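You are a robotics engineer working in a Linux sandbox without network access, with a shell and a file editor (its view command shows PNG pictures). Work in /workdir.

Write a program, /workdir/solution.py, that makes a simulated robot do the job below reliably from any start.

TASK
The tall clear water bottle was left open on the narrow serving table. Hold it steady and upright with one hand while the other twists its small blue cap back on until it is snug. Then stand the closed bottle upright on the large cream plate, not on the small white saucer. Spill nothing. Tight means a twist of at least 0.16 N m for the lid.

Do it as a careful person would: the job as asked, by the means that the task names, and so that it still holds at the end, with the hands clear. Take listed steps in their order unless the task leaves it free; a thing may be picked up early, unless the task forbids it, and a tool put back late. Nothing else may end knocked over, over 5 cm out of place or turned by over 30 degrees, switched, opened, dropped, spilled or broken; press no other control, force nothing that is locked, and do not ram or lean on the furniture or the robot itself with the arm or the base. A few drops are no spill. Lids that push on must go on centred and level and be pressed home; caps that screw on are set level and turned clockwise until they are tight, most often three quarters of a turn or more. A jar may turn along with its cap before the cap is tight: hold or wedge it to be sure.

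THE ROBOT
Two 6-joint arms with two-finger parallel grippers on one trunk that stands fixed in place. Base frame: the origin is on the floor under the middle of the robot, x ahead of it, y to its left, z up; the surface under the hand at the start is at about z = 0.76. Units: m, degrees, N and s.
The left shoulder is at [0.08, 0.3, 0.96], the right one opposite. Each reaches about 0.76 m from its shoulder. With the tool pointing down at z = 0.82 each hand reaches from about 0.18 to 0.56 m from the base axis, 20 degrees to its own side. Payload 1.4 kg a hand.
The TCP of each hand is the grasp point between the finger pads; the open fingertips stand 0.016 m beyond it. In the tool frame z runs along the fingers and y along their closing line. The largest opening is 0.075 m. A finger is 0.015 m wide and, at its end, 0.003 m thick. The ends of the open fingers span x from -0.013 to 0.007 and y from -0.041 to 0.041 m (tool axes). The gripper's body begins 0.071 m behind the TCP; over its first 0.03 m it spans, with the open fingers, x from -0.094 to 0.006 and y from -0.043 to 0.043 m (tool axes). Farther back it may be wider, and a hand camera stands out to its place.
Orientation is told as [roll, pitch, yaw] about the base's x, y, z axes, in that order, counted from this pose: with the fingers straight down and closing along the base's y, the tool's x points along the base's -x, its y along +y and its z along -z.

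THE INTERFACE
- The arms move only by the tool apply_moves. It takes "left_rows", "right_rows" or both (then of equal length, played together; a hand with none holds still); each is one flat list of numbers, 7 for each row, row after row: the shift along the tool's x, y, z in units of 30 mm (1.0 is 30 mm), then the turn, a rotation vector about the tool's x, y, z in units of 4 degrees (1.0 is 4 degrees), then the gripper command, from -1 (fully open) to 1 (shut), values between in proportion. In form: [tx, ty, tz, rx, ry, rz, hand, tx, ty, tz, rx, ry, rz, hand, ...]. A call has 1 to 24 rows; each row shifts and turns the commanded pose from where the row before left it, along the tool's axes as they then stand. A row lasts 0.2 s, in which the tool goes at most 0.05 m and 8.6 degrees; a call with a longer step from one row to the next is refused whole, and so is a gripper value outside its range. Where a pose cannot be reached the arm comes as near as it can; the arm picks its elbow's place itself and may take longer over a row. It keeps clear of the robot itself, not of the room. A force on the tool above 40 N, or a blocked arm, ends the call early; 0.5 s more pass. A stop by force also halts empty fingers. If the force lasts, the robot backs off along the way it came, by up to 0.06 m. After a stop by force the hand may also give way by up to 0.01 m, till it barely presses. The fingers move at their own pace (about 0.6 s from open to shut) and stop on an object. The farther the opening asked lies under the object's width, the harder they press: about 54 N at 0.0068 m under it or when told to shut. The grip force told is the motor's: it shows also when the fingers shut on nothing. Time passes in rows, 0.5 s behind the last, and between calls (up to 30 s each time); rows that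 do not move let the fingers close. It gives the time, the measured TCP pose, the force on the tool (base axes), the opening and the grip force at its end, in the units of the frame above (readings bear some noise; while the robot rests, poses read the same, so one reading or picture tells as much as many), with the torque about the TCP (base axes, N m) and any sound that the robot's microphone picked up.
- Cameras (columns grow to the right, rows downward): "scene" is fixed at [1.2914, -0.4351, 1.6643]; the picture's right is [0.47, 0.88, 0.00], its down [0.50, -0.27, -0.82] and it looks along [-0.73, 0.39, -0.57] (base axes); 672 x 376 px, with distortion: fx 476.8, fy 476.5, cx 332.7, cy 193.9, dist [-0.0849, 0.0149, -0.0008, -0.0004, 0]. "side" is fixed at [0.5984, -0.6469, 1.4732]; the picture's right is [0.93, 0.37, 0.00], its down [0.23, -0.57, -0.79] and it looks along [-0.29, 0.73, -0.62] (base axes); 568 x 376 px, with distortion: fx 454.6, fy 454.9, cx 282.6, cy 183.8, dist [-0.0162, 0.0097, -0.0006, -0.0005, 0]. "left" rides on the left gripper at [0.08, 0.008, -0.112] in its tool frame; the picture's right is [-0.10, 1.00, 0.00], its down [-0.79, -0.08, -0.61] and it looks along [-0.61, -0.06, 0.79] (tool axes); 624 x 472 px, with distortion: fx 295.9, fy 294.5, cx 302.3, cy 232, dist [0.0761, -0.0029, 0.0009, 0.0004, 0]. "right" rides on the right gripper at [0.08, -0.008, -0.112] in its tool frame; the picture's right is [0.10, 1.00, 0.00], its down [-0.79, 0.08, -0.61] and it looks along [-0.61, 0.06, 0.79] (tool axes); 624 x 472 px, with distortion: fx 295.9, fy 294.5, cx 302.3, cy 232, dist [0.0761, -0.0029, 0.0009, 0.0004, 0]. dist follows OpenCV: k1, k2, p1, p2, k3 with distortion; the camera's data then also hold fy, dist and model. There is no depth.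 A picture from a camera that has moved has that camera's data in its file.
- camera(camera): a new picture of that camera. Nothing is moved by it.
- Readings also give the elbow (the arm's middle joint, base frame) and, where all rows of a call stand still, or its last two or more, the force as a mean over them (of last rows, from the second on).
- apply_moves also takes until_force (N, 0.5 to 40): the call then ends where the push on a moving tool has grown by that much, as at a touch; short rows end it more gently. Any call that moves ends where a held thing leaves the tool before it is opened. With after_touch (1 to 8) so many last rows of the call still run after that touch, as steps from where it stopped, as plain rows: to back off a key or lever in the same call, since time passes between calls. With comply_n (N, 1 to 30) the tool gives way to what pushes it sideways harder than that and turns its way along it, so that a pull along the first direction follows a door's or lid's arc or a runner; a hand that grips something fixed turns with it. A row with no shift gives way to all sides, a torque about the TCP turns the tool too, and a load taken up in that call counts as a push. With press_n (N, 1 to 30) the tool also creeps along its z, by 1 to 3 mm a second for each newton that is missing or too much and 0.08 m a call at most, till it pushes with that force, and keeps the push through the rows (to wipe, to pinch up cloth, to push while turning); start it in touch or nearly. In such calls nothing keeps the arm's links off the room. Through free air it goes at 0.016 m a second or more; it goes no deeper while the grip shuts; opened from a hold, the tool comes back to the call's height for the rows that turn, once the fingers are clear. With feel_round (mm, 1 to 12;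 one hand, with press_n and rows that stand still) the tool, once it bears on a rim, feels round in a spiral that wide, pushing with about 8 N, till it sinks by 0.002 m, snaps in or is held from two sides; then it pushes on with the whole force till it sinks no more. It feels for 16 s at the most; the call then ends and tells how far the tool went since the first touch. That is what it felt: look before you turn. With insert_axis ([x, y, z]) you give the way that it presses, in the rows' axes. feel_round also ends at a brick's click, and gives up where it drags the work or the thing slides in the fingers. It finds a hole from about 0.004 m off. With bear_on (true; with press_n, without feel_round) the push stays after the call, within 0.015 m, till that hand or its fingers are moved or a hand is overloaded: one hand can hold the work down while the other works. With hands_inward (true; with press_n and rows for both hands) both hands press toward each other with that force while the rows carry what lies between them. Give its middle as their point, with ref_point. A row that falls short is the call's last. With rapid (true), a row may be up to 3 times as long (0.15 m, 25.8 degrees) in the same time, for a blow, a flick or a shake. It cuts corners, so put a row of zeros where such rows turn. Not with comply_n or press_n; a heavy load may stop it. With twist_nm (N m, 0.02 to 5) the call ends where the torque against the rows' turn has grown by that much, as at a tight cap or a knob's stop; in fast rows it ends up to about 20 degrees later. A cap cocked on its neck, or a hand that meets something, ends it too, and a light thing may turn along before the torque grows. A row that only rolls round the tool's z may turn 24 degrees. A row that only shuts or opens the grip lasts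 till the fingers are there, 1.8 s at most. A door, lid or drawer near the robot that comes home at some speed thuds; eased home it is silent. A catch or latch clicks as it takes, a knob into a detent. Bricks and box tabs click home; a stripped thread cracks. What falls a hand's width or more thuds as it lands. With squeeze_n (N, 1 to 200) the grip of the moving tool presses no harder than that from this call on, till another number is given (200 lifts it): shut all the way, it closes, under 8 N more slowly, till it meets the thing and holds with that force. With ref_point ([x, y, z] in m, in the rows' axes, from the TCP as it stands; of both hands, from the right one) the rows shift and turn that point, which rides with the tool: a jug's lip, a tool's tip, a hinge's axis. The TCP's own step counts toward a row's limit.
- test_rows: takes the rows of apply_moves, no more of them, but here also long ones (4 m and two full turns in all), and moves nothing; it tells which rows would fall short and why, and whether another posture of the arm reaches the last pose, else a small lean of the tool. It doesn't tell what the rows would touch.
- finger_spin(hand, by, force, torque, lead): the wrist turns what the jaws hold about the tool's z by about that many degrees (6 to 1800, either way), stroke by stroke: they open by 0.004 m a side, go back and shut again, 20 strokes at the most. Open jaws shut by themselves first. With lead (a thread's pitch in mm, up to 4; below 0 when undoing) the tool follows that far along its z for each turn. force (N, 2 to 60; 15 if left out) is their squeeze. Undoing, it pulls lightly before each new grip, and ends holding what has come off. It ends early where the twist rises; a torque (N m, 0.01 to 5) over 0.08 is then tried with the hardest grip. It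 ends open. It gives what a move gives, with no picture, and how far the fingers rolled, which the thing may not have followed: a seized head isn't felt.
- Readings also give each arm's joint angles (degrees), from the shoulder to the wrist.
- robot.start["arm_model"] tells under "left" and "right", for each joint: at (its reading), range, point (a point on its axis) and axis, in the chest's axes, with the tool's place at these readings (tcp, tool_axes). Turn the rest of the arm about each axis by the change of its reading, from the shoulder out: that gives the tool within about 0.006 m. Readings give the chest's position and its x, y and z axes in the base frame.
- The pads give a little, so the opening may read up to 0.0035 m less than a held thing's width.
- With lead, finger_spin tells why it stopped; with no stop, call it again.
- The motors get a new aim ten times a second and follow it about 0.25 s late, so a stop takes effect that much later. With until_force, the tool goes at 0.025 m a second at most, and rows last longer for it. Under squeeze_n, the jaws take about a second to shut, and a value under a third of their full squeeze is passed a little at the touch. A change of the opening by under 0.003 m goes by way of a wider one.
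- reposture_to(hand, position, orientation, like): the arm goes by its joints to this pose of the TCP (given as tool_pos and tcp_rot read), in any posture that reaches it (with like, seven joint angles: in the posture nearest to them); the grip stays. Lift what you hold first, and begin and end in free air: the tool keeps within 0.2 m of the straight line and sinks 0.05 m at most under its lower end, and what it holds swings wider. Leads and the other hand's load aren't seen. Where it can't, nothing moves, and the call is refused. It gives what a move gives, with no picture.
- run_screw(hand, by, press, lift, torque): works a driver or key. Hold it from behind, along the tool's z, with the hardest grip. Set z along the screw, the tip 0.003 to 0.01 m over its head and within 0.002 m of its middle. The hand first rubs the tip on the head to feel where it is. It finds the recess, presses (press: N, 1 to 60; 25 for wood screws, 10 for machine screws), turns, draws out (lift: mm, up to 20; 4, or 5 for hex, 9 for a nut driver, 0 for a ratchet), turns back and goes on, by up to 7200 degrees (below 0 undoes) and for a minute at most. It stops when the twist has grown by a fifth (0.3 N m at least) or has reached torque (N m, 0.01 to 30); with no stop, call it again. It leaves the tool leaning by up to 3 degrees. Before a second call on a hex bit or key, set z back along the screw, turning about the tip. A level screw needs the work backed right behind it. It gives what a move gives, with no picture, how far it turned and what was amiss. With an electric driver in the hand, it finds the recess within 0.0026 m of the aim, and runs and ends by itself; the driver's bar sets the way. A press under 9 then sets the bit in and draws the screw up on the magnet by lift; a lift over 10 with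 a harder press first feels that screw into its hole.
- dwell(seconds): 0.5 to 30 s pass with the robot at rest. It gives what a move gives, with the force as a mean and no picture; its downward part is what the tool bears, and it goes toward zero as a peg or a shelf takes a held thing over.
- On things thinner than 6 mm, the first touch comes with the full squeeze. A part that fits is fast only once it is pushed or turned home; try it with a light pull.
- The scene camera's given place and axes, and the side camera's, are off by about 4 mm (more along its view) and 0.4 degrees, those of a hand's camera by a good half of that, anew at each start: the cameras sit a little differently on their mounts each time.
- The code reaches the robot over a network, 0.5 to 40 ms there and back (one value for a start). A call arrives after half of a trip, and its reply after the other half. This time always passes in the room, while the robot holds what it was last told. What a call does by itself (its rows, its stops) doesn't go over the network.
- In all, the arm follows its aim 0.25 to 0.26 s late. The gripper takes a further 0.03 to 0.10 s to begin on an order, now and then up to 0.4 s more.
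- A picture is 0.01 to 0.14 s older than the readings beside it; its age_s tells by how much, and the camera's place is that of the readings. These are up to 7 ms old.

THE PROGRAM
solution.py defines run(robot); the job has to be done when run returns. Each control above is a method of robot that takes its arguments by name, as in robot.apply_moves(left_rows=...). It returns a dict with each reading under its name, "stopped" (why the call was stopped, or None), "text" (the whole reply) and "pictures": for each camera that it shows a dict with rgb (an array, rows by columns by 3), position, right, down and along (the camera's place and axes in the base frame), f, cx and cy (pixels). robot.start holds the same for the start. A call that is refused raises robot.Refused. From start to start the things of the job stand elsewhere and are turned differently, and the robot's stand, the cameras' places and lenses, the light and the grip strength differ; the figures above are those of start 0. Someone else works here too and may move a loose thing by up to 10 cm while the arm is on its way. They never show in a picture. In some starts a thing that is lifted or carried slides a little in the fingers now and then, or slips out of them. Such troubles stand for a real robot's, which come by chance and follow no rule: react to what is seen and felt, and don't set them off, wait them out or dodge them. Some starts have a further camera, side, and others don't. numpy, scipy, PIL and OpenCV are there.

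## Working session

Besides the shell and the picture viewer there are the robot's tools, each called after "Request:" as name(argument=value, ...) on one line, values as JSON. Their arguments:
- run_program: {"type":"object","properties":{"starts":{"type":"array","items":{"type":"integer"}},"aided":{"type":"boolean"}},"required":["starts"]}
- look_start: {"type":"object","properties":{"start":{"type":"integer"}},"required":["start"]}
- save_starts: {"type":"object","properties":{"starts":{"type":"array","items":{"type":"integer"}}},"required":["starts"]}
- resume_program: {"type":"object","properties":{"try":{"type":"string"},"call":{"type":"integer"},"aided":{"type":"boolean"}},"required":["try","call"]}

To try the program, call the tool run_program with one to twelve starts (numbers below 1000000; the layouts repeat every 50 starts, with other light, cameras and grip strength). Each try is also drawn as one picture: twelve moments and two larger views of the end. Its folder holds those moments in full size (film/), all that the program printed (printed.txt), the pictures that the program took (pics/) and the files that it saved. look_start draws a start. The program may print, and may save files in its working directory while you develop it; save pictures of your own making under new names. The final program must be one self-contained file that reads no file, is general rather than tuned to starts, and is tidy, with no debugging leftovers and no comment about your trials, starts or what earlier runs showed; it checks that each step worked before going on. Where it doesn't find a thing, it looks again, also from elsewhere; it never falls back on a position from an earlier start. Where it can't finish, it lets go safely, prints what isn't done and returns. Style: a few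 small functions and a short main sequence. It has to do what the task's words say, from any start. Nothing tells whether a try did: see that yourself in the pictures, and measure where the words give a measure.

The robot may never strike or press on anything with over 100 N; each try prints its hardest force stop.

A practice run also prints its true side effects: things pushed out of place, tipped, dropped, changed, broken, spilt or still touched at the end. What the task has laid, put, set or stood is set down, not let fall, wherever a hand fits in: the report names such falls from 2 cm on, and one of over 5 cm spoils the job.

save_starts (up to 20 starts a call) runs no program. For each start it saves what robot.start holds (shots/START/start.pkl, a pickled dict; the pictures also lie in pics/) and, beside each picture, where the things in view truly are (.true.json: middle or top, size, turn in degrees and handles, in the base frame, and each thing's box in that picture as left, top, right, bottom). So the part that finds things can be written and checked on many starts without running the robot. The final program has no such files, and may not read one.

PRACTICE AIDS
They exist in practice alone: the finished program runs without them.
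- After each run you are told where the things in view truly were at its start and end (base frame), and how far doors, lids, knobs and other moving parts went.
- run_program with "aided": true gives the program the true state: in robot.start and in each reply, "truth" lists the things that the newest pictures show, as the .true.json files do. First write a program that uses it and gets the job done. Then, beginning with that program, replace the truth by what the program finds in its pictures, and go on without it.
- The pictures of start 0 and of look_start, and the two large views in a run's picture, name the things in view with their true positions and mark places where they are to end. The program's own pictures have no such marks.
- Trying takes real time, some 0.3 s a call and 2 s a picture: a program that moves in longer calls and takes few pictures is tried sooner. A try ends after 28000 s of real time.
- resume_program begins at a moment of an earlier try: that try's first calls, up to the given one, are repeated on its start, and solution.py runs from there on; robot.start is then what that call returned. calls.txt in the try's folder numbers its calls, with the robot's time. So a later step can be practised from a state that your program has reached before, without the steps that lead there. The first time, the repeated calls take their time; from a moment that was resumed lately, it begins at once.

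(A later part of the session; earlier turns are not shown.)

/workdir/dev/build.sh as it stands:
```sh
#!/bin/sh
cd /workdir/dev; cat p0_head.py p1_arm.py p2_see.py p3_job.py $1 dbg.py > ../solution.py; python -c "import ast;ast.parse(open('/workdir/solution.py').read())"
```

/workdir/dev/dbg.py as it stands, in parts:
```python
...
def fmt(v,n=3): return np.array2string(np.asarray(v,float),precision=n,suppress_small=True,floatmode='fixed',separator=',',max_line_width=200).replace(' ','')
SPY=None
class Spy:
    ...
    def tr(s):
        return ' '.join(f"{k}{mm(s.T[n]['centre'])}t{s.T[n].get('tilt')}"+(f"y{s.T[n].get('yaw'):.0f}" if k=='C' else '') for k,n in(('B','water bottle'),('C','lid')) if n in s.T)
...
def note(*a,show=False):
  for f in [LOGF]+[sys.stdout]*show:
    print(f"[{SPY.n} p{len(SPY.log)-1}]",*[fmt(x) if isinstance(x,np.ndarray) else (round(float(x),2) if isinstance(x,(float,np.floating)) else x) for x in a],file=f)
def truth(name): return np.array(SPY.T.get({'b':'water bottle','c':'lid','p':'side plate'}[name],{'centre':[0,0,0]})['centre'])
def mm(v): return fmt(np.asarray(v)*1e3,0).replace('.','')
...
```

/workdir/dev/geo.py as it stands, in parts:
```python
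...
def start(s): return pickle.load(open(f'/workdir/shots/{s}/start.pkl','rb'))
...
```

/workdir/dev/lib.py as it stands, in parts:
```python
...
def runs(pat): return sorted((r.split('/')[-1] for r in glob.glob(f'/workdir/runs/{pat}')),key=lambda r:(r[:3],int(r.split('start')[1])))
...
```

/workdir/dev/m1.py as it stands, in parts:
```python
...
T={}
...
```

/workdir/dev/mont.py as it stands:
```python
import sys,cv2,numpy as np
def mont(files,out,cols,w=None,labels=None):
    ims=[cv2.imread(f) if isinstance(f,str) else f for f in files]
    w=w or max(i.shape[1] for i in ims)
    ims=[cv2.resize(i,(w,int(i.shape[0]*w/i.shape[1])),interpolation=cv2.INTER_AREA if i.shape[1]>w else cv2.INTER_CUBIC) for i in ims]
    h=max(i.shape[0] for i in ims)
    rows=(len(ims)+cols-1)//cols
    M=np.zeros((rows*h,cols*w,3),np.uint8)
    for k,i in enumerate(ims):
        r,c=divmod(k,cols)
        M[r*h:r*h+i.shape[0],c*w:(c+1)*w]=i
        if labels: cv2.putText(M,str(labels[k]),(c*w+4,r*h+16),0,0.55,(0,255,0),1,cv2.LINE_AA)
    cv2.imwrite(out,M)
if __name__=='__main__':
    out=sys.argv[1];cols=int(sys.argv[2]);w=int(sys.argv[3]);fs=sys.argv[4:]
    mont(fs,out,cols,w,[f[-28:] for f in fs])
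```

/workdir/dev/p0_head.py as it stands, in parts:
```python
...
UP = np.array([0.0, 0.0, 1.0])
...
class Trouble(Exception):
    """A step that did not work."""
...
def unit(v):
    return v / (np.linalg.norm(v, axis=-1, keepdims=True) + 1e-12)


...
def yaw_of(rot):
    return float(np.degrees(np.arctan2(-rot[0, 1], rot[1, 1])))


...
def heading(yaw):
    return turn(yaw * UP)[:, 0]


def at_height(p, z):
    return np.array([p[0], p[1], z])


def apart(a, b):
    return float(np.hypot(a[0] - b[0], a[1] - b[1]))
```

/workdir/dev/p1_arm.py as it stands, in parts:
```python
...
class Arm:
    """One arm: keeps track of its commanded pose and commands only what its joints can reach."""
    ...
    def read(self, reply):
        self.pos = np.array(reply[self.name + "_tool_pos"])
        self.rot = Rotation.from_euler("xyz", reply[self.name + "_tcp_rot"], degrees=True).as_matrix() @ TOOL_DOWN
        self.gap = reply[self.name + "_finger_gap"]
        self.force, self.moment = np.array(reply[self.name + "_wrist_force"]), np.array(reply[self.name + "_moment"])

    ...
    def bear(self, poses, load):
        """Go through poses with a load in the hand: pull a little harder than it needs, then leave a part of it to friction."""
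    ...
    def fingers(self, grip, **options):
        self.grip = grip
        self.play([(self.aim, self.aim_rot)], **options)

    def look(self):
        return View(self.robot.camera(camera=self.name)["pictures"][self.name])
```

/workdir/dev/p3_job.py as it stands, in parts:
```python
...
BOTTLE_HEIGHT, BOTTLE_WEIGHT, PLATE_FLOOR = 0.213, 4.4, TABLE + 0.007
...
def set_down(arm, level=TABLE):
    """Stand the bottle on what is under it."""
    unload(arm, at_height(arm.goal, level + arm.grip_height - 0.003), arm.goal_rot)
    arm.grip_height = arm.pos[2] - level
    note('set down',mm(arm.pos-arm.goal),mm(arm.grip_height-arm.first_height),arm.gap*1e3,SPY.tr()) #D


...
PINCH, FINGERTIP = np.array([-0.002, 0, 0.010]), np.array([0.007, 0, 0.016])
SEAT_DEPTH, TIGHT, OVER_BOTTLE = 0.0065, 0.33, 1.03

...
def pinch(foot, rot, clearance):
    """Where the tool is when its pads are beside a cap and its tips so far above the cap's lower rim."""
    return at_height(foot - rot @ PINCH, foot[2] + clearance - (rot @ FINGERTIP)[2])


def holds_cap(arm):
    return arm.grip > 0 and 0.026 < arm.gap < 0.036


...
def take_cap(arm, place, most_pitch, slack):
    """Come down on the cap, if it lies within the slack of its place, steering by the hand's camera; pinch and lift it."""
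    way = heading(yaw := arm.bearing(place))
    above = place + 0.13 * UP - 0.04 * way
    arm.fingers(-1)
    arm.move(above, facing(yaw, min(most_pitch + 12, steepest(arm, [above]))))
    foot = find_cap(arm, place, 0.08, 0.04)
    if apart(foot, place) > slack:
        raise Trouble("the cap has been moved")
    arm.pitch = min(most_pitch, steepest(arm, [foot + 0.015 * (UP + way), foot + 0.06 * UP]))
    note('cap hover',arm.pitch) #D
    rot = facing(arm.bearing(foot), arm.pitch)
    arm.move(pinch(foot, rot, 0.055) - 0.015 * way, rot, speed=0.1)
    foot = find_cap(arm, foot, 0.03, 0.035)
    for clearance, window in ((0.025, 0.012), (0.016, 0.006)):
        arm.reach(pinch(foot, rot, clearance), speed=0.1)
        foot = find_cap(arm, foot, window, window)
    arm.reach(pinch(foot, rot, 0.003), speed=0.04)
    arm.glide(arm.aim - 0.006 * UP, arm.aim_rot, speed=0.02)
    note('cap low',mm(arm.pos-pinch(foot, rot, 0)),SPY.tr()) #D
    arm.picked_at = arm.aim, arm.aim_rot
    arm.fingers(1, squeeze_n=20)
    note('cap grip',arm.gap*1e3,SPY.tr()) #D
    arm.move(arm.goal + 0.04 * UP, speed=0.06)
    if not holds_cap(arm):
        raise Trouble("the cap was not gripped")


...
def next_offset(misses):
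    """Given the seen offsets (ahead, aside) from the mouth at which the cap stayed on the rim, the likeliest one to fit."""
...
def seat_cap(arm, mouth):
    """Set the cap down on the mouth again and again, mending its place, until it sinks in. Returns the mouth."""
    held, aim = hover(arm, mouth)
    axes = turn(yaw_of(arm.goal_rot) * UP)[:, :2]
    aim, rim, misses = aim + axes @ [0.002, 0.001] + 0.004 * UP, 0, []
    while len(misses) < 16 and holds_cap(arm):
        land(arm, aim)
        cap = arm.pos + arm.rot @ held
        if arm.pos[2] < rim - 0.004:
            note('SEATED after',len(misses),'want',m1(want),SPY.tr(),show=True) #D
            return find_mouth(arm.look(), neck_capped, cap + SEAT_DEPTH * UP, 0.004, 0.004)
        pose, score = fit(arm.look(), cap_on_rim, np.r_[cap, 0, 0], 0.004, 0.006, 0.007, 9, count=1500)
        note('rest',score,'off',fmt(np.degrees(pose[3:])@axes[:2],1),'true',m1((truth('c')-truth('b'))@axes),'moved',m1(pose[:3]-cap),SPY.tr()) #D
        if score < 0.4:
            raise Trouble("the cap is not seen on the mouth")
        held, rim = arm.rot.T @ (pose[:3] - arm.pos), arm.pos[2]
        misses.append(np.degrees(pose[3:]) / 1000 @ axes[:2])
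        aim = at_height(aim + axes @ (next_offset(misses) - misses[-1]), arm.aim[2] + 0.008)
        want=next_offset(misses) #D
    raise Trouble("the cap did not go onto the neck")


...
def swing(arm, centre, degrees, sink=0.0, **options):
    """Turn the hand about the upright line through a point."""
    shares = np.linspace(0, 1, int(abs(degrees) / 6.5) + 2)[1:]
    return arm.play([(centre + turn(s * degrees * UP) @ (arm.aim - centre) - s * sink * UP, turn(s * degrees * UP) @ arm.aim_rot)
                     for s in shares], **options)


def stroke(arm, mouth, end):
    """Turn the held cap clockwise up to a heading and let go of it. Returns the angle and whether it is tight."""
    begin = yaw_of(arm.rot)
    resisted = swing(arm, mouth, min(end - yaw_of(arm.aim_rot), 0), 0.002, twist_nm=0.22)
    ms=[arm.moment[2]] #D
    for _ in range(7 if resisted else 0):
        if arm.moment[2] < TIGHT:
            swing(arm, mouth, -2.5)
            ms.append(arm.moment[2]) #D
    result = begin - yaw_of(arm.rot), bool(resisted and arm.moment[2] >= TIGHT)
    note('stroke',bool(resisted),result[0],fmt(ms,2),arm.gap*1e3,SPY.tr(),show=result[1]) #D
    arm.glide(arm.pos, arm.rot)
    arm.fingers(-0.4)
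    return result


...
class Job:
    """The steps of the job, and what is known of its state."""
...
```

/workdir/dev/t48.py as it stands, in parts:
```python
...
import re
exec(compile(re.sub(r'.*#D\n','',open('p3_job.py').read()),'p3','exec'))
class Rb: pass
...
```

Request:
run_program(starts=[299,296,324,346,313,252,256,283,254,250,251,253], aided=true)

```text
start 299: the program ran to its end; ended at 388 s after 296 calls; force stops 0; side effects: none; picture: runs/050_start299/film.png
truly, at the start (base frame, m): water bottle middle [0.524, -0.267, 0.866], turned -38.0 degrees; side plate middle [0.569, 0.377, 0.77], turned -44.0 degrees; lid middle [0.63, -0.229, 0.766], turned -90.0 degrees
truly, at the end (base frame, m): water bottle middle [0.585, 0.375, 0.873], turned 32.0 degrees; side plate middle [0.569, 0.377, 0.77], turned -44.0 degrees; lid middle [0.585, 0.375, 0.976], turned 73.0 degrees
[53 p16] TEXT bear ['stopped in row 6 (right hand): the arm was blocked; the comm']
[54 p16] TEXT bear ['stopped in row 11 (right hand): the arm was blocked; the com']
[55 p16] TEXT bear ['stopped in row 10 (right hand): the arm was blocked; the com']
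[56 p16] TEXT bear ['stopped in row 5 (right hand): the arm was blocked; the comm']
[196 p45] SEATED after 14 want [-2.8,0.8] B[524,-98,867]t0 C[524,-98,973]t0y-74
[249 p54] stroke True 62.23 [-0.24,0.27,0.31,0.36] 30.4 B[525,-97,867]t1 C[525,-96,970]t1y23
[251 p54] turned 265.0
[290 p72] end 0.9 [-3.000,-0.400] [16,-2] B[585,375,873]t0 C[585,375,976]t0y73
[296 p74] time 388.3
Done.

start 296: the program ran to its end; ended at 277 s after 215 calls; force stops 0; side effects: none; picture: runs/050_start296/film.png
truly, at the start (base frame, m): water bottle middle [0.467, 0.014, 0.866], turned -110.0 degrees; side plate middle [0.124, 0.58, 0.77], turned -2.0 degrees; lid middle [0.617, 0.062, 0.766], turned -45.0 degrees; cloth napkin middle [0.759, 0.405, 0.768]; paper tissue middle [0.533, 0.69, 0.763]
truly, at the end (base frame, m): water bottle middle [0.129, 0.575, 0.873], turned 47.0 degrees; side plate middle [0.124, 0.58, 0.77], turned -2.0 degrees; lid middle [0.129, 0.575, 0.976], turned -106.0 degrees
[45 p13] watch 0.49 2.4 0.0 true 1.2
[101 p25] SEATED after 1 want [0.5,0.0] B[387,125,867]t0 C[388,125,973]t0y-27
[158 p36] stroke True 15.56 [-0.09,0.33] 30.8 B[389,126,867]t1 C[389,128,970]t1y74
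[160 p36] turned 257.86
[177 p44] watch 0.59 6.2 -2.1 true 4.9
[208 p59] end 0.88 [-0.000,-0.600] [5,-5] B[129,575,873]t0 C[129,575,976]t0y-106
[215 p61] time 277.4
Done.

start 324: the program ran to its end; ended at 338 s after 289 calls; force stops 0; side effects: none; picture: runs/050_start324/film.png
truly, at the start (base frame, m): water bottle middle [0.575, 0.04, 0.866], turned 93.0 degrees; side plate middle [0.364, 0.363, 0.77], turned 55.0 degrees; cloth napkin middle [0.724, 0.369, 0.768]; lid middle [0.669, -0.061, 0.766], turned -45.0 degrees; paper tissue middle [0.498, 0.655, 0.763]
truly, at the end (base frame, m): water bottle middle [0.358, 0.365, 0.873], turned 178.0 degrees; side plate middle [0.364, 0.363, 0.77], turned 55.0 degrees; lid middle [0.358, 0.365, 0.976], turned 152.0 degrees
[99 p23] SEATED after 1 want [-0.2,-0.2] B[523,80,867]t0 C[524,79,973]t1y-26
[249 p50] stroke True 26.79 [-0.04,0.29,0.39] 30.4 B[526,81,867]t1 C[528,82,970]t1y68
[251 p50] turned 270.92
[283 p65] end 0.87 [3.500,-2.300] [-6,2] B[358,365,873]t0 C[358,365,976]t0y152
[289 p67] time 338.1
Done.

start 346: the program ran to its end; ended at 329 s after 270 calls; force stops 0; side effects: none; picture: runs/050_start346/film.png
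truly, at the start (base frame, m): water bottle middle [0.467, 0.014, 0.866], turned -110.0 degrees; side plate middle [0.124, 0.58, 0.77], turned -2.0 degrees; lid middle [0.617, 0.062, 0.766], turned -45.0 degrees; cloth napkin middle [0.759, 0.405, 0.768]; paper tissue middle [0.533, 0.69, 0.763]
truly, at the end (base frame, m): water bottle middle [0.127, 0.589, 0.873], turned 47.0 degrees; side plate middle [0.124, 0.58, 0.77], turned -2.0 degrees; lid middle [0.127, 0.589, 0.976], turned -172.0 degrees
[103 p26] SEATED after 3 want [0.8,0.0] B[421,101,867]t1 C[420,101,973]t1y-30
[210 p45] stroke True 14.07 [-0.22,0.21,0.38] 30.9 B[422,102,867]t0 C[422,103,970]t0y66
[212 p45] turned 264.0
[231 p54] watch 0.64 15.0 2.7 true 11.2
[235 p56] watch 0.72 23.8 15.0 true 24.8
[262 p69] end 0.86 [-0.200,-0.400] [3,9] B[127,589,873]t0 C[127,589,976]t0y-172
[266 p69] RESYNC left [4,-5,-0]
[270 p71] time 328.7
Done.

start 313: the program ran to its end; ended at 340 s after 250 calls; force stops 0; side effects: none; picture: runs/050_start313/film.png
truly, at the start (base frame, m): water bottle middle [0.29, 0.161, 0.866], turned 62.0 degrees; side plate middle [0.041, 0.595, 0.77], turned -178.0 degrees; lid middle [0.52, 0.088, 0.766], turned -45.0 degrees; cloth napkin middle [0.724, 0.369, 0.768]; paper tissue middle [0.498, 0.655, 0.763]
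truly, at the end (base frame, m): water bottle middle [0.052, 0.578, 0.873], turned -133.0 degrees; side plate middle [0.041, 0.595, 0.77], turned -178.0 degrees; lid middle [0.052, 0.578, 0.976], turned -100.0 degrees
[129 p31] SEATED after 2 want [0.5,0.0] B[417,161,867]t0 C[417,161,973]t0y-31
[193 p42] stroke True 48.63 [-0.11,0.27,0.35] 30.4 B[418,157,867]t2 C[420,153,971]t2y68
[195 p42] turned 266.51
[243 p65] end 0.83 [0.500,-0.300] [11,-17] B[52,578,873]t0 C[52,578,976]t0y-100
[250 p67] time 339.7
Done.

start 252: the program ran to its end; ended at 316 s after 253 calls; force stops 0; side effects: none; picture: runs/050_start252/film.png
truly, at the start (base frame, m): water bottle middle [0.504, -0.282, 0.866], turned 118.0 degrees; side plate middle [0.582, 0.335, 0.77], turned 47.0 degrees; lid middle [0.63, -0.293, 0.766], turned -90.0 degrees
truly, at the end (base frame, m): water bottle middle [0.59, 0.329, 0.873], turned 150.0 degrees; side plate middle [0.582, 0.335, 0.77], turned 47.0 degrees; lid middle [0.59, 0.329, 0.976], turned 60.0 degrees
[131 p32] SEATED after 2 want [0.2,0.2] B[514,-149,867]t1 C[514,-148,973]t1y-79
[202 p45] stroke True 63.23 [0.07,0.35] 31.2 B[514,-150,867]t0 C[514,-150,970]t0y14
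[204 p45] turned 265.79
[219 p52] watch 0.73 11.7 0.0 true 8.9
[247 p65] end 0.91 [-3.000,-1.700] [8,-6] B[590,329,873]t0 C[590,329,976]t0y60
[253 p67] time 316.4
Done.

start 256: the program ran to its end; ended at 271 s after 217 calls; force stops 0; side effects: none; picture: runs/050_start256/film.png
truly, at the start (base frame, m): water bottle middle [0.504, -0.232, 0.866], turned -104.0 degrees; side plate middle [0.603, 0.249, 0.77], turned 142.0 degrees; lid middle [0.63, -0.267, 0.766], turned -90.0 degrees
truly, at the end (base frame, m): water bottle middle [0.604, 0.257, 0.873], turned -57.0 degrees; side plate middle [0.603, 0.249, 0.77], turned 142.0 degrees; lid middle [0.604, 0.257, 0.976], turned 64.0 degrees
[104 p24] SEATED after 1 want [0.5,0.0] B[504,-127,867]t0 C[504,-127,973]t0y-73
[174 p36] stroke True 48.56 [-0.11,0.22,0.34] 30.9 B[504,-128,867]t0 C[504,-128,970]t0y24
[176 p36] turned 260.93
[211 p52] end 0.86 [1.600,1.500] [1,8] B[604,257,873]t0 C[604,257,976]t0y64
[217 p54] time 270.8
Done.

start 283: the program ran to its end; ended at 266 s after 211 calls; force stops 0; side effects: none; picture: runs/050_start283/film.png
truly, at the start (base frame, m): water bottle middle [0.528, -0.107, 0.866], turned -36.0 degrees; side plate middle [0.46, 0.39, 0.77], turned -77.0 degrees; lid middle [0.48, -0.204, 0.766], turned -90.0 degrees; cloth napkin middle [0.823, -0.251, 0.768]
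truly, at the end (base frame, m): water bottle middle [0.467, 0.391, 0.873], turned 48.0 degrees; side plate middle [0.46, 0.39, 0.77], turned -77.0 degrees; lid middle [0.467, 0.391, 0.976], turned 105.0 degrees
[95 p23] SEATED after 1 want [0.5,0.0] B[480,-57,867]t0 C[479,-57,973]t0y-72
[164 p36] stroke True 39.9 [-0.18,0.22,0.27,0.33] 30.9 B[480,-58,867]t0 C[479,-58,970]t0y20
[166 p36] turned 267.69
[205 p54] end 0.89 [-5.100,3.500] [7,1] B[467,391,873]t0 C[467,391,976]t0y105
[211 p56] time 266.3
Done.

start 254: the program ran to its end; ended at 288 s after 240 calls; force stops 0; side effects: none; picture: runs/050_start254/film.png
truly, at the start (base frame, m): water bottle middle [0.545, -0.158, 0.866], turned -19.0 degrees; side plate middle [0.447, 0.268, 0.77], turned -80.0 degrees; lid middle [0.53, -0.246, 0.766], turned -90.0 degrees
truly, at the end (base frame, m): water bottle middle [0.458, 0.264, 0.873], turned 48.0 degrees; side plate middle [0.447, 0.268, 0.77], turned -80.0 degrees; lid middle [0.458, 0.264, 0.976], turned 86.0 degrees
[99 p24] SEATED after 1 want [0.8,0.0] B[494,-102,867]t0 C[494,-102,973]t0y-73
[197 p40] stroke True 15.62 [-0.21,0.31,0.24,0.41] 31.2 B[495,-103,867]t2 C[496,-106,971]t2y18
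[199 p40] turned 267.7
[234 p56] end 0.88 [-2.000,0.700] [11,-4] B[458,264,873]t0 C[458,264,976]t0y86
[240 p58] time 287.5
Done.

start 250: the program ran to its end; ended at 232 s after 173 calls; force stops 0; side effects: none; picture: runs/050_start250/film.png
truly, at the start (base frame, m): water bottle middle [0.449, -0.039, 0.866], turned -11.0 degrees; side plate middle [0.448, 0.275, 0.77], turned -150.0 degrees; lid middle [0.48, -0.221, 0.766], turned -90.0 degrees; cloth napkin middle [0.823, -0.251, 0.768]
truly, at the end (base frame, m): water bottle middle [0.448, 0.278, 0.873], turned 56.0 degrees; side plate middle [0.448, 0.275, 0.77], turned -150.0 degrees; lid middle [0.448, 0.278, 0.976], turned 102.0 degrees
[83 p20] SEATED after 1 want [-0.5,0.0] B[449,-41,867]t0 C[449,-41,973]t0y-65
[134 p30] stroke True 60.66 [-0.09,0.34] 31.0 B[449,-41,867]t0 C[449,-41,970]t0y35
[136 p30] turned 260.51
[167 p44] end 0.85 [-1.500,5.100] [0,3] B[448,278,873]t0 C[448,278,976]t0y102
[173 p46] time 231.4
Done.

start 251: the program ran to its end; ended at 282 s after 212 calls; force stops 0; side effects: none; picture: runs/050_start251/film.png
truly, at the start (base frame, m): water bottle middle [0.442, -0.275, 0.866], turned 6.0 degrees; side plate middle [0.414, 0.141, 0.77], turned 5.0 degrees; lid middle [0.438, -0.34, 0.766], turned -90.0 degrees
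truly, at the end (base frame, m): water bottle middle [0.419, 0.153, 0.873], turned 77.0 degrees; side plate middle [0.414, 0.141, 0.77], turned 5.0 degrees; lid middle [0.419, 0.153, 0.976], turned 92.0 degrees
[47 p13] watch 0.69 35.0 0.0 true 36.7
[48 p13] TEXT bear ['stopped in row 6 (left hand): the held thing left the tool; ']
[49 p13] SLID 93 23.9 B[428,-266,867]t2 C[438,-340,766]t0y-90
Trouble: the bottle slipped in the hand
[142 p34] SEATED after 5 want [-1.0,-0.2] B[411,-188,867]t0 C[411,-188,973]t1y-66
[171 p40] stroke True 98.36 [-0.12,0.22,0.34] 30.9 B[410,-190,867]t1 C[409,-190,970]t1y28
[173 p40] turned 266.01
[206 p55] end 0.89 [0.000,0.500] [5,12] B[419,153,873]t0 C[419,153,976]t0y92
[212 p57] time 281.6
Done.

start 253: the program ran to its end; ended at 301 s after 226 calls; force stops 0; side effects: none; picture: runs/050_start253/film.png
truly, at the start (base frame, m): water bottle middle [0.526, -0.334, 0.866], turned -32.0 degrees; side plate middle [0.442, 0.163, 0.77], turned 81.0 degrees; lid middle [0.48, -0.46, 0.766], turned -90.0 degrees
truly, at the end (base frame, m): water bottle middle [0.465, 0.168, 0.873], turned 34.0 degrees; side plate middle [0.442, 0.163, 0.77], turned 82.0 degrees; lid middle [0.465, 0.168, 0.976], turned 102.0 degrees
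[45 p13] watch 0.48 11.5 0.0 true 1.4
[51 p16] watch 0.48 -0.1 11.5 true 1.3
[53 p17] watch 0.45 7.1 11.5 true 0.8
[55 p18] watch 0.47 -0.2 11.5 true 1.1
[145 p35] SEATED after 3 want [1.0,0.0] B[459,-173,867]t1 C[459,-172,973]t1y-54
[185 p42] stroke True 15.13 [0.04,0.26,0.36] 30.9 B[457,-176,867]t1 C[456,-176,970]t1y41
[187 p42] turned 264.53
[220 p57] end 0.88 [-1.900,1.900] [23,5] B[465,168,873]t0 C[465,168,976]t0y102
[226 p59] time 300.8
Done.
```

```bash
cd /workdir/dev; grep -h 'stroke\|ranges\|SEATED' ../runs/050_start296/notes.txt ../runs/050_start250/notes.txt| cut -c1-130; python - <<'E'
from lib import *
for run,a,b in(('050_start296',150,160),('050_start250',128,136)):
  C,st=pickle.load(open(f'../runs/{run}/calls.pkl','rb'))
  for n,who,name,k,r in C:
    if a<=n<=b: print(n,who,len(k.get('right_rows',[]))//7,r['right_tcp_rot'],r['right_moment'],r['right_wrist_force'],r['time'],(r['stopped'] or '')[:150], [ (t['name'],t.get('yaw')) for t in r.get('truth',[]) if t['name'] in('lid','water bottle')])
print([t for t in st['truth'] if t['name'] in('lid','water bottle')])
E
```

```text
[101 p25] SEATED after 1 want [0.5,0.0] B[387,125,867]t0 C[388,125,973]t0y-27
[102 p26] ranges 42 [69.000,4.000] -58.69
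[103 p26] stroke False 47.8 [0.14] 30.6 B[388,126,867]t1 C[389,127,973]t1y-75
[113 p28] stroke False 64.95 [0.12] 30.9 B[389,127,867]t1 C[390,129,972]t2y-140
[136 p32] stroke False 65.0 [0.14] 30.9 B[389,127,867]t2 C[390,130,972]t2y155
[147 p34] stroke False 64.55 [0.20] 31.0 B[389,127,867]t1 C[389,129,971]t1y89
[158 p36] stroke True 15.56 [-0.09,0.33] 30.8 B[389,126,867]t1 C[389,128,970]t1y74
[83 p20] SEATED after 1 want [-0.5,0.0] B[449,-41,867]t0 C[449,-41,973]t0y-65
[84 p21] ranges 66 [89.000,4.000] -40.75
[85 p21] stroke False 30.14 [0.12] 30.9 B[449,-40,867]t0 C[449,-41,973]t0y-95
[100 p24] stroke False 84.93 [0.13] 30.9 B[449,-40,867]t0 C[449,-40,972]t0y180
[112 p26] stroke False 84.79 [0.10] 31.3 B[449,-41,867]t0 C[449,-41,971]t0y95
[134 p30] stroke True 60.66 [-0.09,0.34] 31.0 B[449,-41,867]t0 C[449,-41,970]t0y35
150 regrip 1 [1.1, -48.0, 3.3] [0.14, 0.02, -0.02] [-4.5, -14.0, -5.1] 192.2  [('water bottle', -134.0), ('lid', 89.0)]
151 swing 10 [-0.1, -48.7, 68.6] [-0.05, 0.01, -0.08] [0.4, 2.1, 0.2] 194.9  [('water bottle', -134.0), ('lid', 89.0)]
153 regrip 1 [0.0, -48.5, 68.4] [0.02, -0.07, -0.03] [-4.0, -3.0, -1.7] 195.9  [('water bottle', -134.0), ('lid', 89.0)]
154 regrip 1 [-0.2, -48.1, 68.8] [0.1, -0.1, 0.03] [-6.3, -6.9, -3.2] 196.7  [('water bottle', -134.0), ('lid', 89.0)]
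156 regrip 1 [0.1, -47.8, 69.0] [0.07, -0.07, -0.02] [-3.4, -3.4, 0.0] 198.9  [('water bottle', -134.0), ('lid', 89.0)]
157 swing 11 [1.2, -47.8, 53.6] [0.02, 0.06, -0.09] [-0.4, -0.1, -0.1] 200.6 stopped in row 4 (right hand): the torque grew by the amount asked; the commanded pose is now the measured one [('water bottle', -134.0), ('lid', 74.0)]
158 swing 1 [1.1, -47.7, 52.7] [-0.07, 0.15, 0.33] [2.8, 2.0, 2.9] 201.4  [('water bottle', -134.0), ('lid', 74.0)]
159 stroke 1 [1.1, -47.8, 53.1] [0.07, 0.07, 0.0] [1.2, 0.7, 1.0] 202.1  [('water bottle', -134.0), ('lid', 74.0)]
160 stroke 1 [1.1, -47.7, 53.0] [-0.04, 0.03, 0.03] [0.4, 1.7, 1.7] 203.3  [('water bottle', -134.0), ('lid', 74.0)]
128 regrip 2 [0.5, -23.8, 88.9] [0.02, -0.08, 0.0] [-7.7, -3.4, -4.1] 173.3  [('water bottle', -11.0), ('lid', 95.0)]
129 regrip 1 [-0.4, -24.3, 89.0] [0.02, -0.01, -0.03] [-5.9, -2.7, -2.8] 174.0  [('water bottle', -11.0), ('lid', 95.0)]
130 regrip 1 [0.0, -24.0, 88.8] [0.08, -0.03, 0.03] [-10.1, -5.2, -3.9] 174.8  [('water bottle', -11.0), ('lid', 95.0)]
132 regrip 1 [0.4, -24.0, 88.9] [0.06, -0.04, 0.01] [-5.6, -3.7, -0.7] 177.2  [('water bottle', -11.0), ('lid', 95.0)]
133 swing 14 [1.2, -25.0, 28.6] [0.1, 0.04, -0.09] [-2.5, -2.1, -0.4] 181.5 stopped in row 11 (right hand): the torque grew by the amount asked; the commanded pose is now the measured one [('water bottle', -11.0), ('lid', 35.0)]
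134 swing 1 [1.2, -25.0, 27.9] [0.15, -0.06, 0.34] [1.8, 1.0, 1.6] 182.2  [('water bottle', -11.0), ('lid', 35.0)]
135 stroke 1 [1.1, -25.0, 28.2] [-0.12, -0.13, -0.05] [0.5, 0.5, -0.8] 183.1  [('water bottle', -11.0), ('lid', 35.0)]
136 stroke 1 [1.1, -25.0, 28.2] [0.0, -0.01, 0.0] [2.1, 0.6, 0.2] 184.0  [('water bottle', -11.0), ('lid', 35.0)]
[{'name': 'water bottle', 'centre': [0.449, -0.039, 0.866], 'size': [0.064, 0.064, 0.213], 'yaw': -11.0, 'tilt': 0, 'foot_top_z': [0.76, 0.973]}, {'name': 'lid', 'centre': [0.48, -0.221, 0.766], 'size': [0.032, 0.032, 0.013], 'yaw': -90.0, 'tilt': 0, 'foot_top_z': [0.76, 0.773]}]
```

```bash
cd /workdir/dev; cat > x_tight.py <<'E'

def run(robot):
    robot.start.update(robot.dwell(seconds=.5))
    arm=Arm(robot,'right'); arm.grip=1
    mouth=arm.pos-pinch(np.zeros(3),arm.rot,-0.005)
    out=[]
    if LEAD: swing(arm,mouth,-LEAD)
    for i in range(30):
        swing(arm,mouth,-1.0); arm.look()
        out.append(f"{yaw_of(arm.aim_rot):.0f}/{yaw_of(arm.rot):.1f}/{SPY.T['lid']['yaw']:.0f}/{SPY.T['water bottle']['yaw']:.0f}:{arm.moment[2]:.2f}")
        if arm.moment[2]>.8: break
    print('cmd/hand/lid/bottle:moment',' '.join(out))
LEAD=0
E
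./build.sh x_tight.py
```

```text
(no output)
```

Request:
resume_program(try="050_start296", call=156, aided=true)

```text
start 296: the program ran to its end; ended at 222 s after 61 calls; force stops 0; side effects: water bottle is still touched; water bottle/cap is still touched; picture: runs/051_start296/film.png
truly, at the start (base frame, m): water bottle middle [0.467, 0.014, 0.866], turned -110.0 degrees; side plate middle [0.124, 0.58, 0.77], turned -2.0 degrees; lid middle [0.617, 0.062, 0.766], turned -45.0 degrees; cloth napkin middle [0.759, 0.405, 0.768]; paper tissue middle [0.533, 0.69, 0.763]
truly, at the end (base frame, m): water bottle middle [0.388, 0.126, 0.867], turned -134.0 degrees; side plate middle [0.124, 0.58, 0.77], turned -2.0 degrees; lid middle [0.388, 0.128, 0.97], turned 66.0 degrees
cmd/hand/lid/bottle:moment 68/68.7/88/-134:0.09 67/68.2/88/-134:0.20 66/67.3/87/-134:0.21 65/66.7/86/-134:0.16 64/65.5/85/-134:0.17 63/64.2/84/-134:0.13 62/63.6/83/-134:0.19 61/62.5/82/-134:0.23 60/61.5/81/-134:0.22 59/60.3/80/-134:0.27 58/59.9/80/-134:0.25 57/58.7/79/-134:0.25 56/57.8/78/-134:0.23 55/56.8/77/-134:0.31 54/55.7/76/-134:0.28 53/54.8/75/-134:0.29 52/53.4/74/-134:0.35 51/52.5/73/-134:0.30 50/51.6/73/-134:0.29 49/50.9/72/-134:0.37 48/49.6/71/-134:0.36 47/48.7/70/-134:0.30 46/47.7/70/-134:0.33 45/46.9/70/-134:0.32 44/45.7/70/-134:0.37 43/45.0/69/-134:0.36 42/43.9/68/-134:0.35 41/42.8/68/-134:0.32 40/42.2/67/-134:0.39 39/41.0/66/-134:0.36
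```

```bash
cd /workdir/dev; cat > x_tight.py <<'E'

def run(robot):
    robot.start.update(robot.dwell(seconds=.5))
    arm=Arm(robot,'right'); arm.grip=1
    mouth=arm.pos-pinch(np.zeros(3),arm.rot,-0.005)
    arm.fingers(-0.4); swing(arm,mouth,10); out=[]
    for i in range(5):
        swing(arm,mouth,-2.0); out.append(arm.moment[2])
    print('free air',fmt(out,2))
    arm.fingers(1,squeeze_n=SQ); print('gap',arm.gap,SPY.last['right_finger_force'])
    out=[]
    for i in range(30):
        swing(arm,mouth,-2.0); arm.look()
        out.append(f"{yaw_of(arm.aim_rot):.0f}/{yaw_of(arm.rot):.1f}/{SPY.T['lid']['yaw']:.0f}/{SPY.T['water bottle']['yaw']:.0f}:{arm.moment[2]:.2f}")
        if arm.moment[2]>1.3: break
    print('cmd/hand/lid/bottle:moment',' '.join(out))
SQ=50
E
./build.sh x_tight.py
```

```text
(no output)
```

Request:
resume_program(try="050_start296", call=156, aided=true)

```text
start 296: the program ran to its end; ended at 225 s after 59 calls; force stops 0; side effects: water bottle is still touched; water bottle/cap is still touched; picture: runs/052_start296/film.png
truly, at the start (base frame, m): water bottle middle [0.467, 0.014, 0.866], turned -110.0 degrees; side plate middle [0.124, 0.58, 0.77], turned -2.0 degrees; lid middle [0.617, 0.062, 0.766], turned -45.0 degrees; cloth napkin middle [0.759, 0.405, 0.768]; paper tissue middle [0.533, 0.69, 0.763]
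truly, at the end (base frame, m): water bottle middle [0.379, 0.12, 0.868], turned -139.0 degrees; side plate middle [0.124, 0.58, 0.77], turned -2.0 degrees; lid middle [0.377, 0.125, 0.971], turned 57.0 degrees
free air [0.01,0.09,0.06,0.05,0.08]
gap 0.0308 50.8
cmd/hand/lid/bottle:moment 67/67.7/87/-133:0.19 65/66.0/85/-133:0.23 63/64.1/83/-133:0.22 61/62.1/81/-134:0.22 59/60.3/79/-134:0.24 57/58.4/78/-134:0.27 55/56.5/76/-134:0.31 53/54.4/73/-134:0.27 51/52.7/72/-134:0.33 49/50.7/70/-134:0.35 47/48.9/68/-134:0.36 45/46.9/66/-134:0.39 43/45.3/64/-135:0.37 41/43.3/62/-135:0.36 39/41.8/61/-135:0.51 37/40.8/60/-136:0.79 35/39.5/60/-137:0.75 33/37.8/59/-137:0.91 31/35.6/59/-137:0.84 29/34.4/59/-137:0.94 27/33.0/58/-138:1.15 25/31.4/58/-139:1.25 23/29.7/57/-139:1.25 21/27.7/57/-139:1.25 19/26.2/57/-139:1.34
```

```bash
cd /workdir/dev; python - <<'E'
s=open('p3_job.py').read()
s=s.replace("SEAT_DEPTH, TIGHT, OVER_BOTTLE = 0.0065, 0.33, 1.03","SEAT_DEPTH, TIGHT, OVER_BOTTLE = 0.0065, 0.42, 1.03")
old='''    for _ in range(7 if resisted else 0):
        if arm.moment[2] < TIGHT:
            swing(arm, mouth, -2.5)
'''
new='''    for _ in range(12 if resisted else 0):
        if arm.moment[2] < TIGHT and yaw_of(arm.aim_rot) > end - 5:
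            swing(arm, mouth, -2)
'''
assert old in s
s=s.replace(old,new)
old='''    arm.fingers(1, squeeze_n=20)
    if not holds_cap(arm):
        raise Trouble("the cap was not gripped again")'''
assert old in s
s=s.replace(old,old.replace("=20","=35"))
open('p3_job.py','w').write(s)
E
grep -h 'rest\|in hand\|neck_open\|SEATED' ../runs/050_start299/notes.txt | cut -c1-150;  grep -h 'rest' ../runs/047_start274/notes.txt ../runs/050_start251/notes.txt| cut -c1-150
```

```text
[126 p29] in hand 0.74 [-0.8,1.3,-1.6] B[523,-97,867]t0 C[505,-115,1001]t1y-73
[126 p29] neck_open 0.72 [20.8,19.4,17.6]
[131 p30] in hand 0.76 [-0.8,1.1,-1.8] B[523,-97,867]t0 C[524,-99,1005]t0y-73
[131 p30] neck_open 0.73 [3.3,2.3,-0.0]
[136 p31] in hand 0.75 [-1.0,1.2,-1.6] B[523,-97,867]t0 C[529,-96,990]t1y-73
[136 p31] neck_open 0.74 [-3.2,-1.2,-0.1]
[139 p32] rest 0.73 off [6.4,5.6] true [5.2,4.2] moved [1.8,0.3,-1.2] B[523,-97,867]t0 C[526,-91,982]t1y-73
[145 p33] rest 0.75 off [-1.9,-0.4] true [1.4,-1.7] moved [-2.2,-1.0,1.7] B[523,-97,867]t0 C[525,-98,979]t0y-73
[148 p34] rest 0.72 off [0.0,0.6] true [3.6,0.6] moved [-0.9,0.1,0.6] B[523,-98,867]t0 C[526,-96,979]t1y-73
[151 p35] rest 0.74 off [2.1,0.5] true [4.5,0.2] moved [1.2,0.4,-0.8] B[523,-98,867]t0 C[527,-96,979]t1y-73
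[156 p36] rest 0.74 off [0.6,-0.9] true [3.1,-0.3] moved [-0.3,-0.3,0.1] B[524,-98,867]t0 C[527,-97,979]t1y-73
[160 p37] rest 0.72 off [1.5,0.7] true [3.6,0.6] moved [-0.0,-0.4,-0.0] B[524,-98,867]t0 C[527,-96,979]t1y-73
[164 p38] rest 0.75 off [-1.1,0.2] true [1.3,0.5] moved [0.2,0.4,-0.2] B[524,-98,867]t0 C[525,-97,979]t1y-73
[168 p39] rest 0.72 off [2.5,-0.4] true [4.5,0.2] moved [-0.7,0.2,0.4] B[524,-98,867]t0 C[528,-96,979]t1y-73
[172 p40] rest 0.72 off [1.0,-0.9] true [3.1,-0.3] moved [0.5,-0.5,0.1] B[524,-98,867]t0 C[527,-97,979]t1y-73
[176 p41] rest 0.74 off [-1.2,-0.9] true [0.9,-0.4] moved [-0.0,0.4,-0.3] B[524,-98,867]t0 C[525,-98,979]t1y-73
[179 p42] rest 0.72 off [0.4,1.1] true [2.6,1.0] moved [-0.2,-0.6,-0.1] B[524,-98,867]t0 C[526,-96,980]t1y-73
[184 p43] rest 0.72 off [-1.0,1.3] true [1.7,1.4] moved [0.4,0.6,-0.3] B[524,-98,867]t0 C[525,-96,980]t1y-73
[188 p44] rest 0.74 off [3.7,0.8] true [5.8,0.7] moved [-0.0,0.0,0.1] B[524,-98,867]t0 C[529,-95,980]t1y-73
[191 p45] rest 0.75 off [-0.4,-1.2] true [1.8,-0.8] moved [0.0,0.1,-0.3] B[524,-98,867]t0 C[526,-98,979]t1y-73
[196 p45] SEATED after 14 want [-2.8,0.8] B[524,-98,867]t0 C[524,-98,973]t0y-74
[89 p24] rest 0.42 off [2.9,0.2] true [4.2,0.1] moved [-2.0,-1.7,0.6] B[488,106,867]t0 C[491,109,979]t5y-22
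[92 p25] rest 0.44 off [-0.9,0.1] true [2.1,-0.7] moved [0.3,-0.1,-0.3] B[487,106,867]t0 C[489,107,978]t6y-22
[97 p26] rest 0.46 off [-1.0,-0.6] true [3.6,-0.6] moved [-1.1,-0.7,0.2] B[488,106,867]t0 C[491,108,979]t5y-22
[101 p27] rest 0.43 off [2.6,0.1] true [5.7,0.1] moved [0.3,0.4,0.4] B[488,106,867]t0 C[492,110,979]t5y-22
[105 p28] rest 0.4 off [-12.9,0.1] true [1.4,0.0] moved [-4.7,-4.1,1.2] B[488,107,867]t1 C[489,108,975]t7y-21
[109 p29] rest 0.47 off [12.8,0.4] true [18.4,0.4] moved [3.8,3.0,-1.9] B[488,106,867]t0 C[501,119,979]t5y-21
[113 p30] rest 0.44 off [3.8,0.0] true [5.7,0.1] moved [2.1,3.0,-0.7] B[488,106,867]t0 C[492,110,979]t5y-21
[120 p30] rest 0.51 off [-2.6,4.3] true [-2.9,4.1] moved [-2.3,-0.5,2.9] B[411,-188,867]t1 C[407,-185,979]t1y-66
[125 p31] rest 0.61 off [1.7,-1.8] true [1.6,-1.6] moved [-0.3,-0.2,0.5] B[411,-188,867]t0 C[413,-189,980]t2y-66
[129 p32] rest 0.6 off [-0.1,0.6] true [0.3,1.0] moved [-0.3,-0.1,0.5] B[411,-188,867]t0 C[411,-187,979]t2y-66
[133 p33] rest 0.58 off [0.8,-0.3] true [1.0,-0.3] moved [-0.8,0.0,0.5] B[411,-188,867]t0 C[412,-188,980]t2y-66
[137 p34] rest 0.62 off [1.7,0.6] true [2.2,0.4] moved [0.9,-0.2,-0.2] B[411,-188,867]t0 C[413,-187,980]t2y-66
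```

```bash
cd /workdir/dev; python - <<'E'
s=open('p3_job.py').read()
s=s.replace("while len(misses) < 16 and","while len(misses) < 30 and")
old="aim = at_height(aim + axes @ (next_offset(misses) - misses[-1]), arm.aim[2] + 0.008)"
assert old in s
s=s.replace(old,"aim = at_height(aim + axes @ np.clip(next_offset(misses) - misses[-1], -0.007, 0.007), arm.aim[2] + 0.008)")
open('p3_job.py','w').write(s)
E
cat > t51.py <<'E'
from lib import *
for run in runs('0[2-9]*'):
    try: C,st=pickle.load(open(f'../runs/{run}/calls.pkl','rb'))
    except Exception: continue
    T={t['name']:np.array(t['centre']) for t in st.get('truth') or []}
    for n,who,name,k,r in C:
        for t in r.get('truth') or []:
            c=np.array(t['centre'])
            if t['name'] in T and apart(c,T[t['name']])>.015:
                d=min(np.linalg.norm(np.array(r[a+'_tool_pos'])-c) for a in('left','right'))
                if d>.16 or t['name'] not in('lid','water bottle'): print(run,n,who,t['name'],fmt(T[t['name']]),fmt(c),round(d,2))
            T[t['name']]=c
E
timeout 500 python t51.py | head -40
```

```text
029_start152 7 let_go water bottle [0.524,-0.118,0.869] [0.536,0.006,0.792] 0.18
041_start196 267 leave lid [0.399,0.125,0.973] [0.565,-0.021,0.776] 0.21
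042_start196 51 let_go water bottle [0.432,0.084,0.868] [0.351,0.134,0.792] 0.19
```

```bash
cd /workdir/dev; cat > t51.py <<'E'
from lib import *
N=0
for run in runs('0[2-9]*'):
    try: C,st=pickle.load(open(f'../runs/{run}/calls.pkl','rb'))
    except Exception: continue
    if not st.get('truth') or st['time']>1: continue
    N+=1
    T={t['name']:np.array(t['centre']) for t in st.get('truth') or []}; touched=set()
    for n,who,name,k,r in C:
        if k.get('squeeze_n')==40: touched.add('water bottle')
        if k.get('squeeze_n')==20: touched.add('lid')
        for t in r.get('truth') or []:
            c=np.array(t['centre'])
            if t['name'] in T and apart(c,T[t['name']])>.004 and t['name'] not in touched:
                d=min(np.linalg.norm(np.array(r[a+'_tool_pos'])-c) for a in('left','right'))
                print(run,n,who,t['name'],fmt(T[t['name']]),fmt(c),round(d,2))
            T[t['name']]=c
print(N)
E
timeout 500 python t51.py | head -40
```

```text
042_start196 39 take_bottle water bottle [0.467,0.014,0.866] [0.475,0.010,0.867] 0.01
046_start196 39 take_bottle water bottle [0.467,0.014,0.866] [0.473,0.012,0.866] 0.01
64
```

```bash
cd /workdir/dev; tail -8 ../runs/050_start253/notes.txt | cut -c1-150; cat > x_off.py <<'E'

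def run(robot):
    robot.start.update(robot.dwell(seconds=.5))
    left=Arm(robot,'left'); left.grip=1; left.look()
    left.first_height=left.grip_height=left.pos[2]-(truth('b')[2]-.1065)
    left.load=4.4; base=left.pos.copy(); way=unit((truth('b')-truth('p'))*[1,1,0]); rot=left.rot
    for d in (0.01,0.018,0.026):
        left.bear([(base+0.01*UP,rot),(base+d*way+0.01*UP,rot)],4.6)
        set_down(left,PLATE_FLOOR); left.fingers(-1); robot.dwell(seconds=1); left.look()
        print(d,'off',round(apart(truth('b'),truth('p'))*1e3),SPY.tr())
        left.fingers(1,squeeze_n=40); left.bear([(left.pos+0.04*UP,rot)],4.6)
    set_down(left,PLATE_FLOOR)
E
./build.sh x_off.py; cat ../runs/050_start253/calls.txt | sed -n '212,218p' | cut -c1-120
```

```text
[209 p52] carry 0.5 5.25 [2,-3,-1] lag [9,-3,29] 63.2 B[477,126,911]t4 C[474,121,1014]t4y95
[210 p53] watch 0.68 2.4 0.0 true -5.9
[211 p53] carry 1.0 5.11 [2,-2,-3] lag [8,-3,28] 63.2 B[466,159,910]t4 C[464,152,1013]t4y102
[212 p54] watch 0.69 3.2 0.0 true -6.8
[214 p56] plate [3,-6] [24,-4] B[466,159,910]t4 C[464,152,1013]t4y102
[216 p56] set down [-0,0,4] -9 63.1 B[466,163,874]t3 C[466,157,977]t3y102
[220 p57] end 0.88 [-1.900,1.900] [23,5] B[465,168,873]t0 C[465,168,976]t0y102
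[226 p59] time 300.8
212 283.9 s camera
213 284.7 s camera
214 284.7 s camera
215 287.1 s apply_moves
216 288.7 s apply_moves
217 289.6 s apply_moves
218 292.3 s apply_moves
```

Request:
resume_program(try="050_start253", call=214, aided=true)

```text
start 253: the program ran to its end; ended at 321 s after 24 calls; force stops 0; side effects: water bottle is still touched; picture: runs/053_start253/film.png
truly, at the start (base frame, m): water bottle middle [0.526, -0.334, 0.866], turned -32.0 degrees; side plate middle [0.442, 0.163, 0.77], turned 81.0 degrees; lid middle [0.48, -0.46, 0.766], turned -90.0 degrees
truly, at the end (base frame, m): water bottle middle [0.476, 0.152, 0.874], turned 19.0 degrees; side plate middle [0.442, 0.163, 0.77], turned 81.0 degrees; lid middle [0.48, 0.144, 0.977], turned 87.0 degrees; paper tissue middle [0.865, 0.061, 0.763]
0.01 off 39 B[481,160,873]t1 C[481,159,977]t1y100
0.018 off 37 B[479,158,873]t0 C[480,157,976]t0y94
0.026 off 34 B[475,156,873]t1 C[476,154,977]t1y88
```

```bash
cd /workdir/runs; for d in 04[67]_* 050_*; do echo -n "$d $(ls $d/pics | grep -c side): "; grep -h '\] plate' $d/notes.txt | awk '{printf "%s ",$4}'; echo; done; grep -c 'set down' 050_start250/notes.txt
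```

```text
046_start152 18: [6,2] [7,1] 
046_start153 14: [-4,0] [-4,4] 
046_start196 12: [-12,-2] [-14,-1] 
046_start201 12: [3,-1] [2,-1] 
046_start204 12: [-0,1] [1,2] 
046_start205 12: [11,-8] [9,-6] 
046_start206 12: [-1,1] [-3,0] 
046_start224 12: [2,2] [-1,1] 
047_start257 12: [-6,3] [-2,2] 
047_start258 12: [2,4] [1,3] 
047_start259 16: [2,-5] [2,-6] [3,-6] 
047_start263 18: [-2,-4] [-5,-4] 
047_start267 12: [12,-1] [14,-3] 
047_start268 14: [-7,1] [-3,3] 
047_start271 12: [-8,-7] [-9,-10] 
047_start272 12: [8,-1] [8,-1] 
047_start274 12: [2,-5] [-4,-8] 
047_start296 20: [1,-0] [0,-0] 
047_start298 22: [8,-3] [7,-4] 
047_start299 40: 
050_start250 12: [-3,-1] [0,-3] 
050_start251 14: [1,8] [-3,4] 
050_start252 14: [-1,-0] [-0,-1] 
050_start253 14: [3,-5] [3,-6] 
050_start254 12: [2,-4] [-0,-6] 
050_start256 12: [9,8] [11,4] 
050_start283 12: [0,0] [-1,-3] 
050_start296 12: [1,-0] [-0,-0] 
050_start299 14: [3,3] [-0,-9] 
050_start313 14: [5,-3] [5,-4] 
050_start324 12: [-7,7] [-4,5] 
050_start346 12: [7,6] [-3,9] 
1
```

```bash
cd /workdir; for d in runs/0*; do [ -d $d/pics ] && [ $(ls $d/pics | grep -c side) = 0 ] && echo -n "$(basename $d) "; done; echo; for d in shots/*; do [ $(ls $d/pics 2>/dev/null| grep -c side) = 0 ] && echo -n "$(basename $d) "; done; echo; ls shots | wc -l; ls runs/050_start250/pics | head -12; ls shots/1 shots/1/pics
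```

```text
006_start5 007_start5 013_start133 014_start133 015_start105 016_start102 017_start105 018_start102 019_start105 020_start102 021_start105 022_start102 024_start152 025_start152 026_start153 027_start153 028_start153 029_start152 030_start150 032_start151 033_start154 034_start151 035_start151 036_start151 037_start151 040_start151 043_start201 044_start201 045_start201 048_start299 049_start296 051_start296 052_start296 

60
000_left.json
000_left.png
000_right.json
000_right.png
000_scene.json
000_scene.png
000_side.json
000_side.png
008_scene.json
008_scene.png
009_side.json
009_side.png
shots/1:
pics
start.pkl

shots/1/pics:
000_left.json
000_left.png
000_left.true.json
000_right.json
000_right.png
000_right.true.json
000_scene.json
000_scene.png
000_scene.true.json
000_side.json
000_side.png
000_side.true.json
```

```bash
cd /workdir/dev; head -c 600 x_side.py; echo; python - <<'E'
import pickle,glob
from collections import Counter
print(Counter(tuple(sorted(pickle.load(open(f,'rb'))['pictures'])) for f in glob.glob('../shots/*/start.pkl')))
E
cat > x_moved.py <<'E'

NOSIDE=True
real_look=Job.look_round
def look_round(self):
    b=real_look(self)
    if not hasattr(self,'bent'):
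        self.bent=True
        rng=np.random.default_rng(int(self.robot.start['pictures']['scene']['rgb'].sum())%100000)
        d=[rng.uniform(.04,.1)*heading(rng.uniform(0,360)) for _ in range(3)]
        note('FAKE',mm(d[0]),mm(d[1]),mm(d[2]),show=True)
        self.cap=self.cap+d[1]; self.plate=self.plate+d[2]; self.fake=d
        b=b+d[0]
    return b
Job.look_round=look_round
run0=run
def run(robot):
    if NOSIDE: robot.start['pictures'].pop('side',None)
    run0(robot)
E
```

```text
def run(robot):
    robot.start.update(robot.dwell(seconds=.5))
    L,R=Arm(robot,'left'),Arm(robot,'right'); R.grip=1; L.grip=-1
    park(R); park(L)
    m=at_height(truth('b'),.973)+[-.008,-.010,.02]; yaw=L.bearing(m)
    for back,up in ((.2,0.0),(.14,-.005),(.12,-.005),(.12,-.012)):
        rot=facing(yaw,38); cam=m-back*heading(yaw)+up*UP
        L.reach(cam-rot@np.array([.08,.008,-.112]),rot); v=L.look()
        if back==.2:
            p,s=fit(v,bottle_close,np.r_[m-.213*UP,0,0],.03,.03,.03,7); m=p[:3]+.213*axis_of(p); note(s,mm(m),np.degrees(p[3:]),show=True)
    L.move(L.aim-.1*headin
Counter({('left', 'right', 'scene', 'side'): 60})
```

```bash
cd /workdir/dev; ./build.sh x_moved.py
```

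```text
(no output)
```

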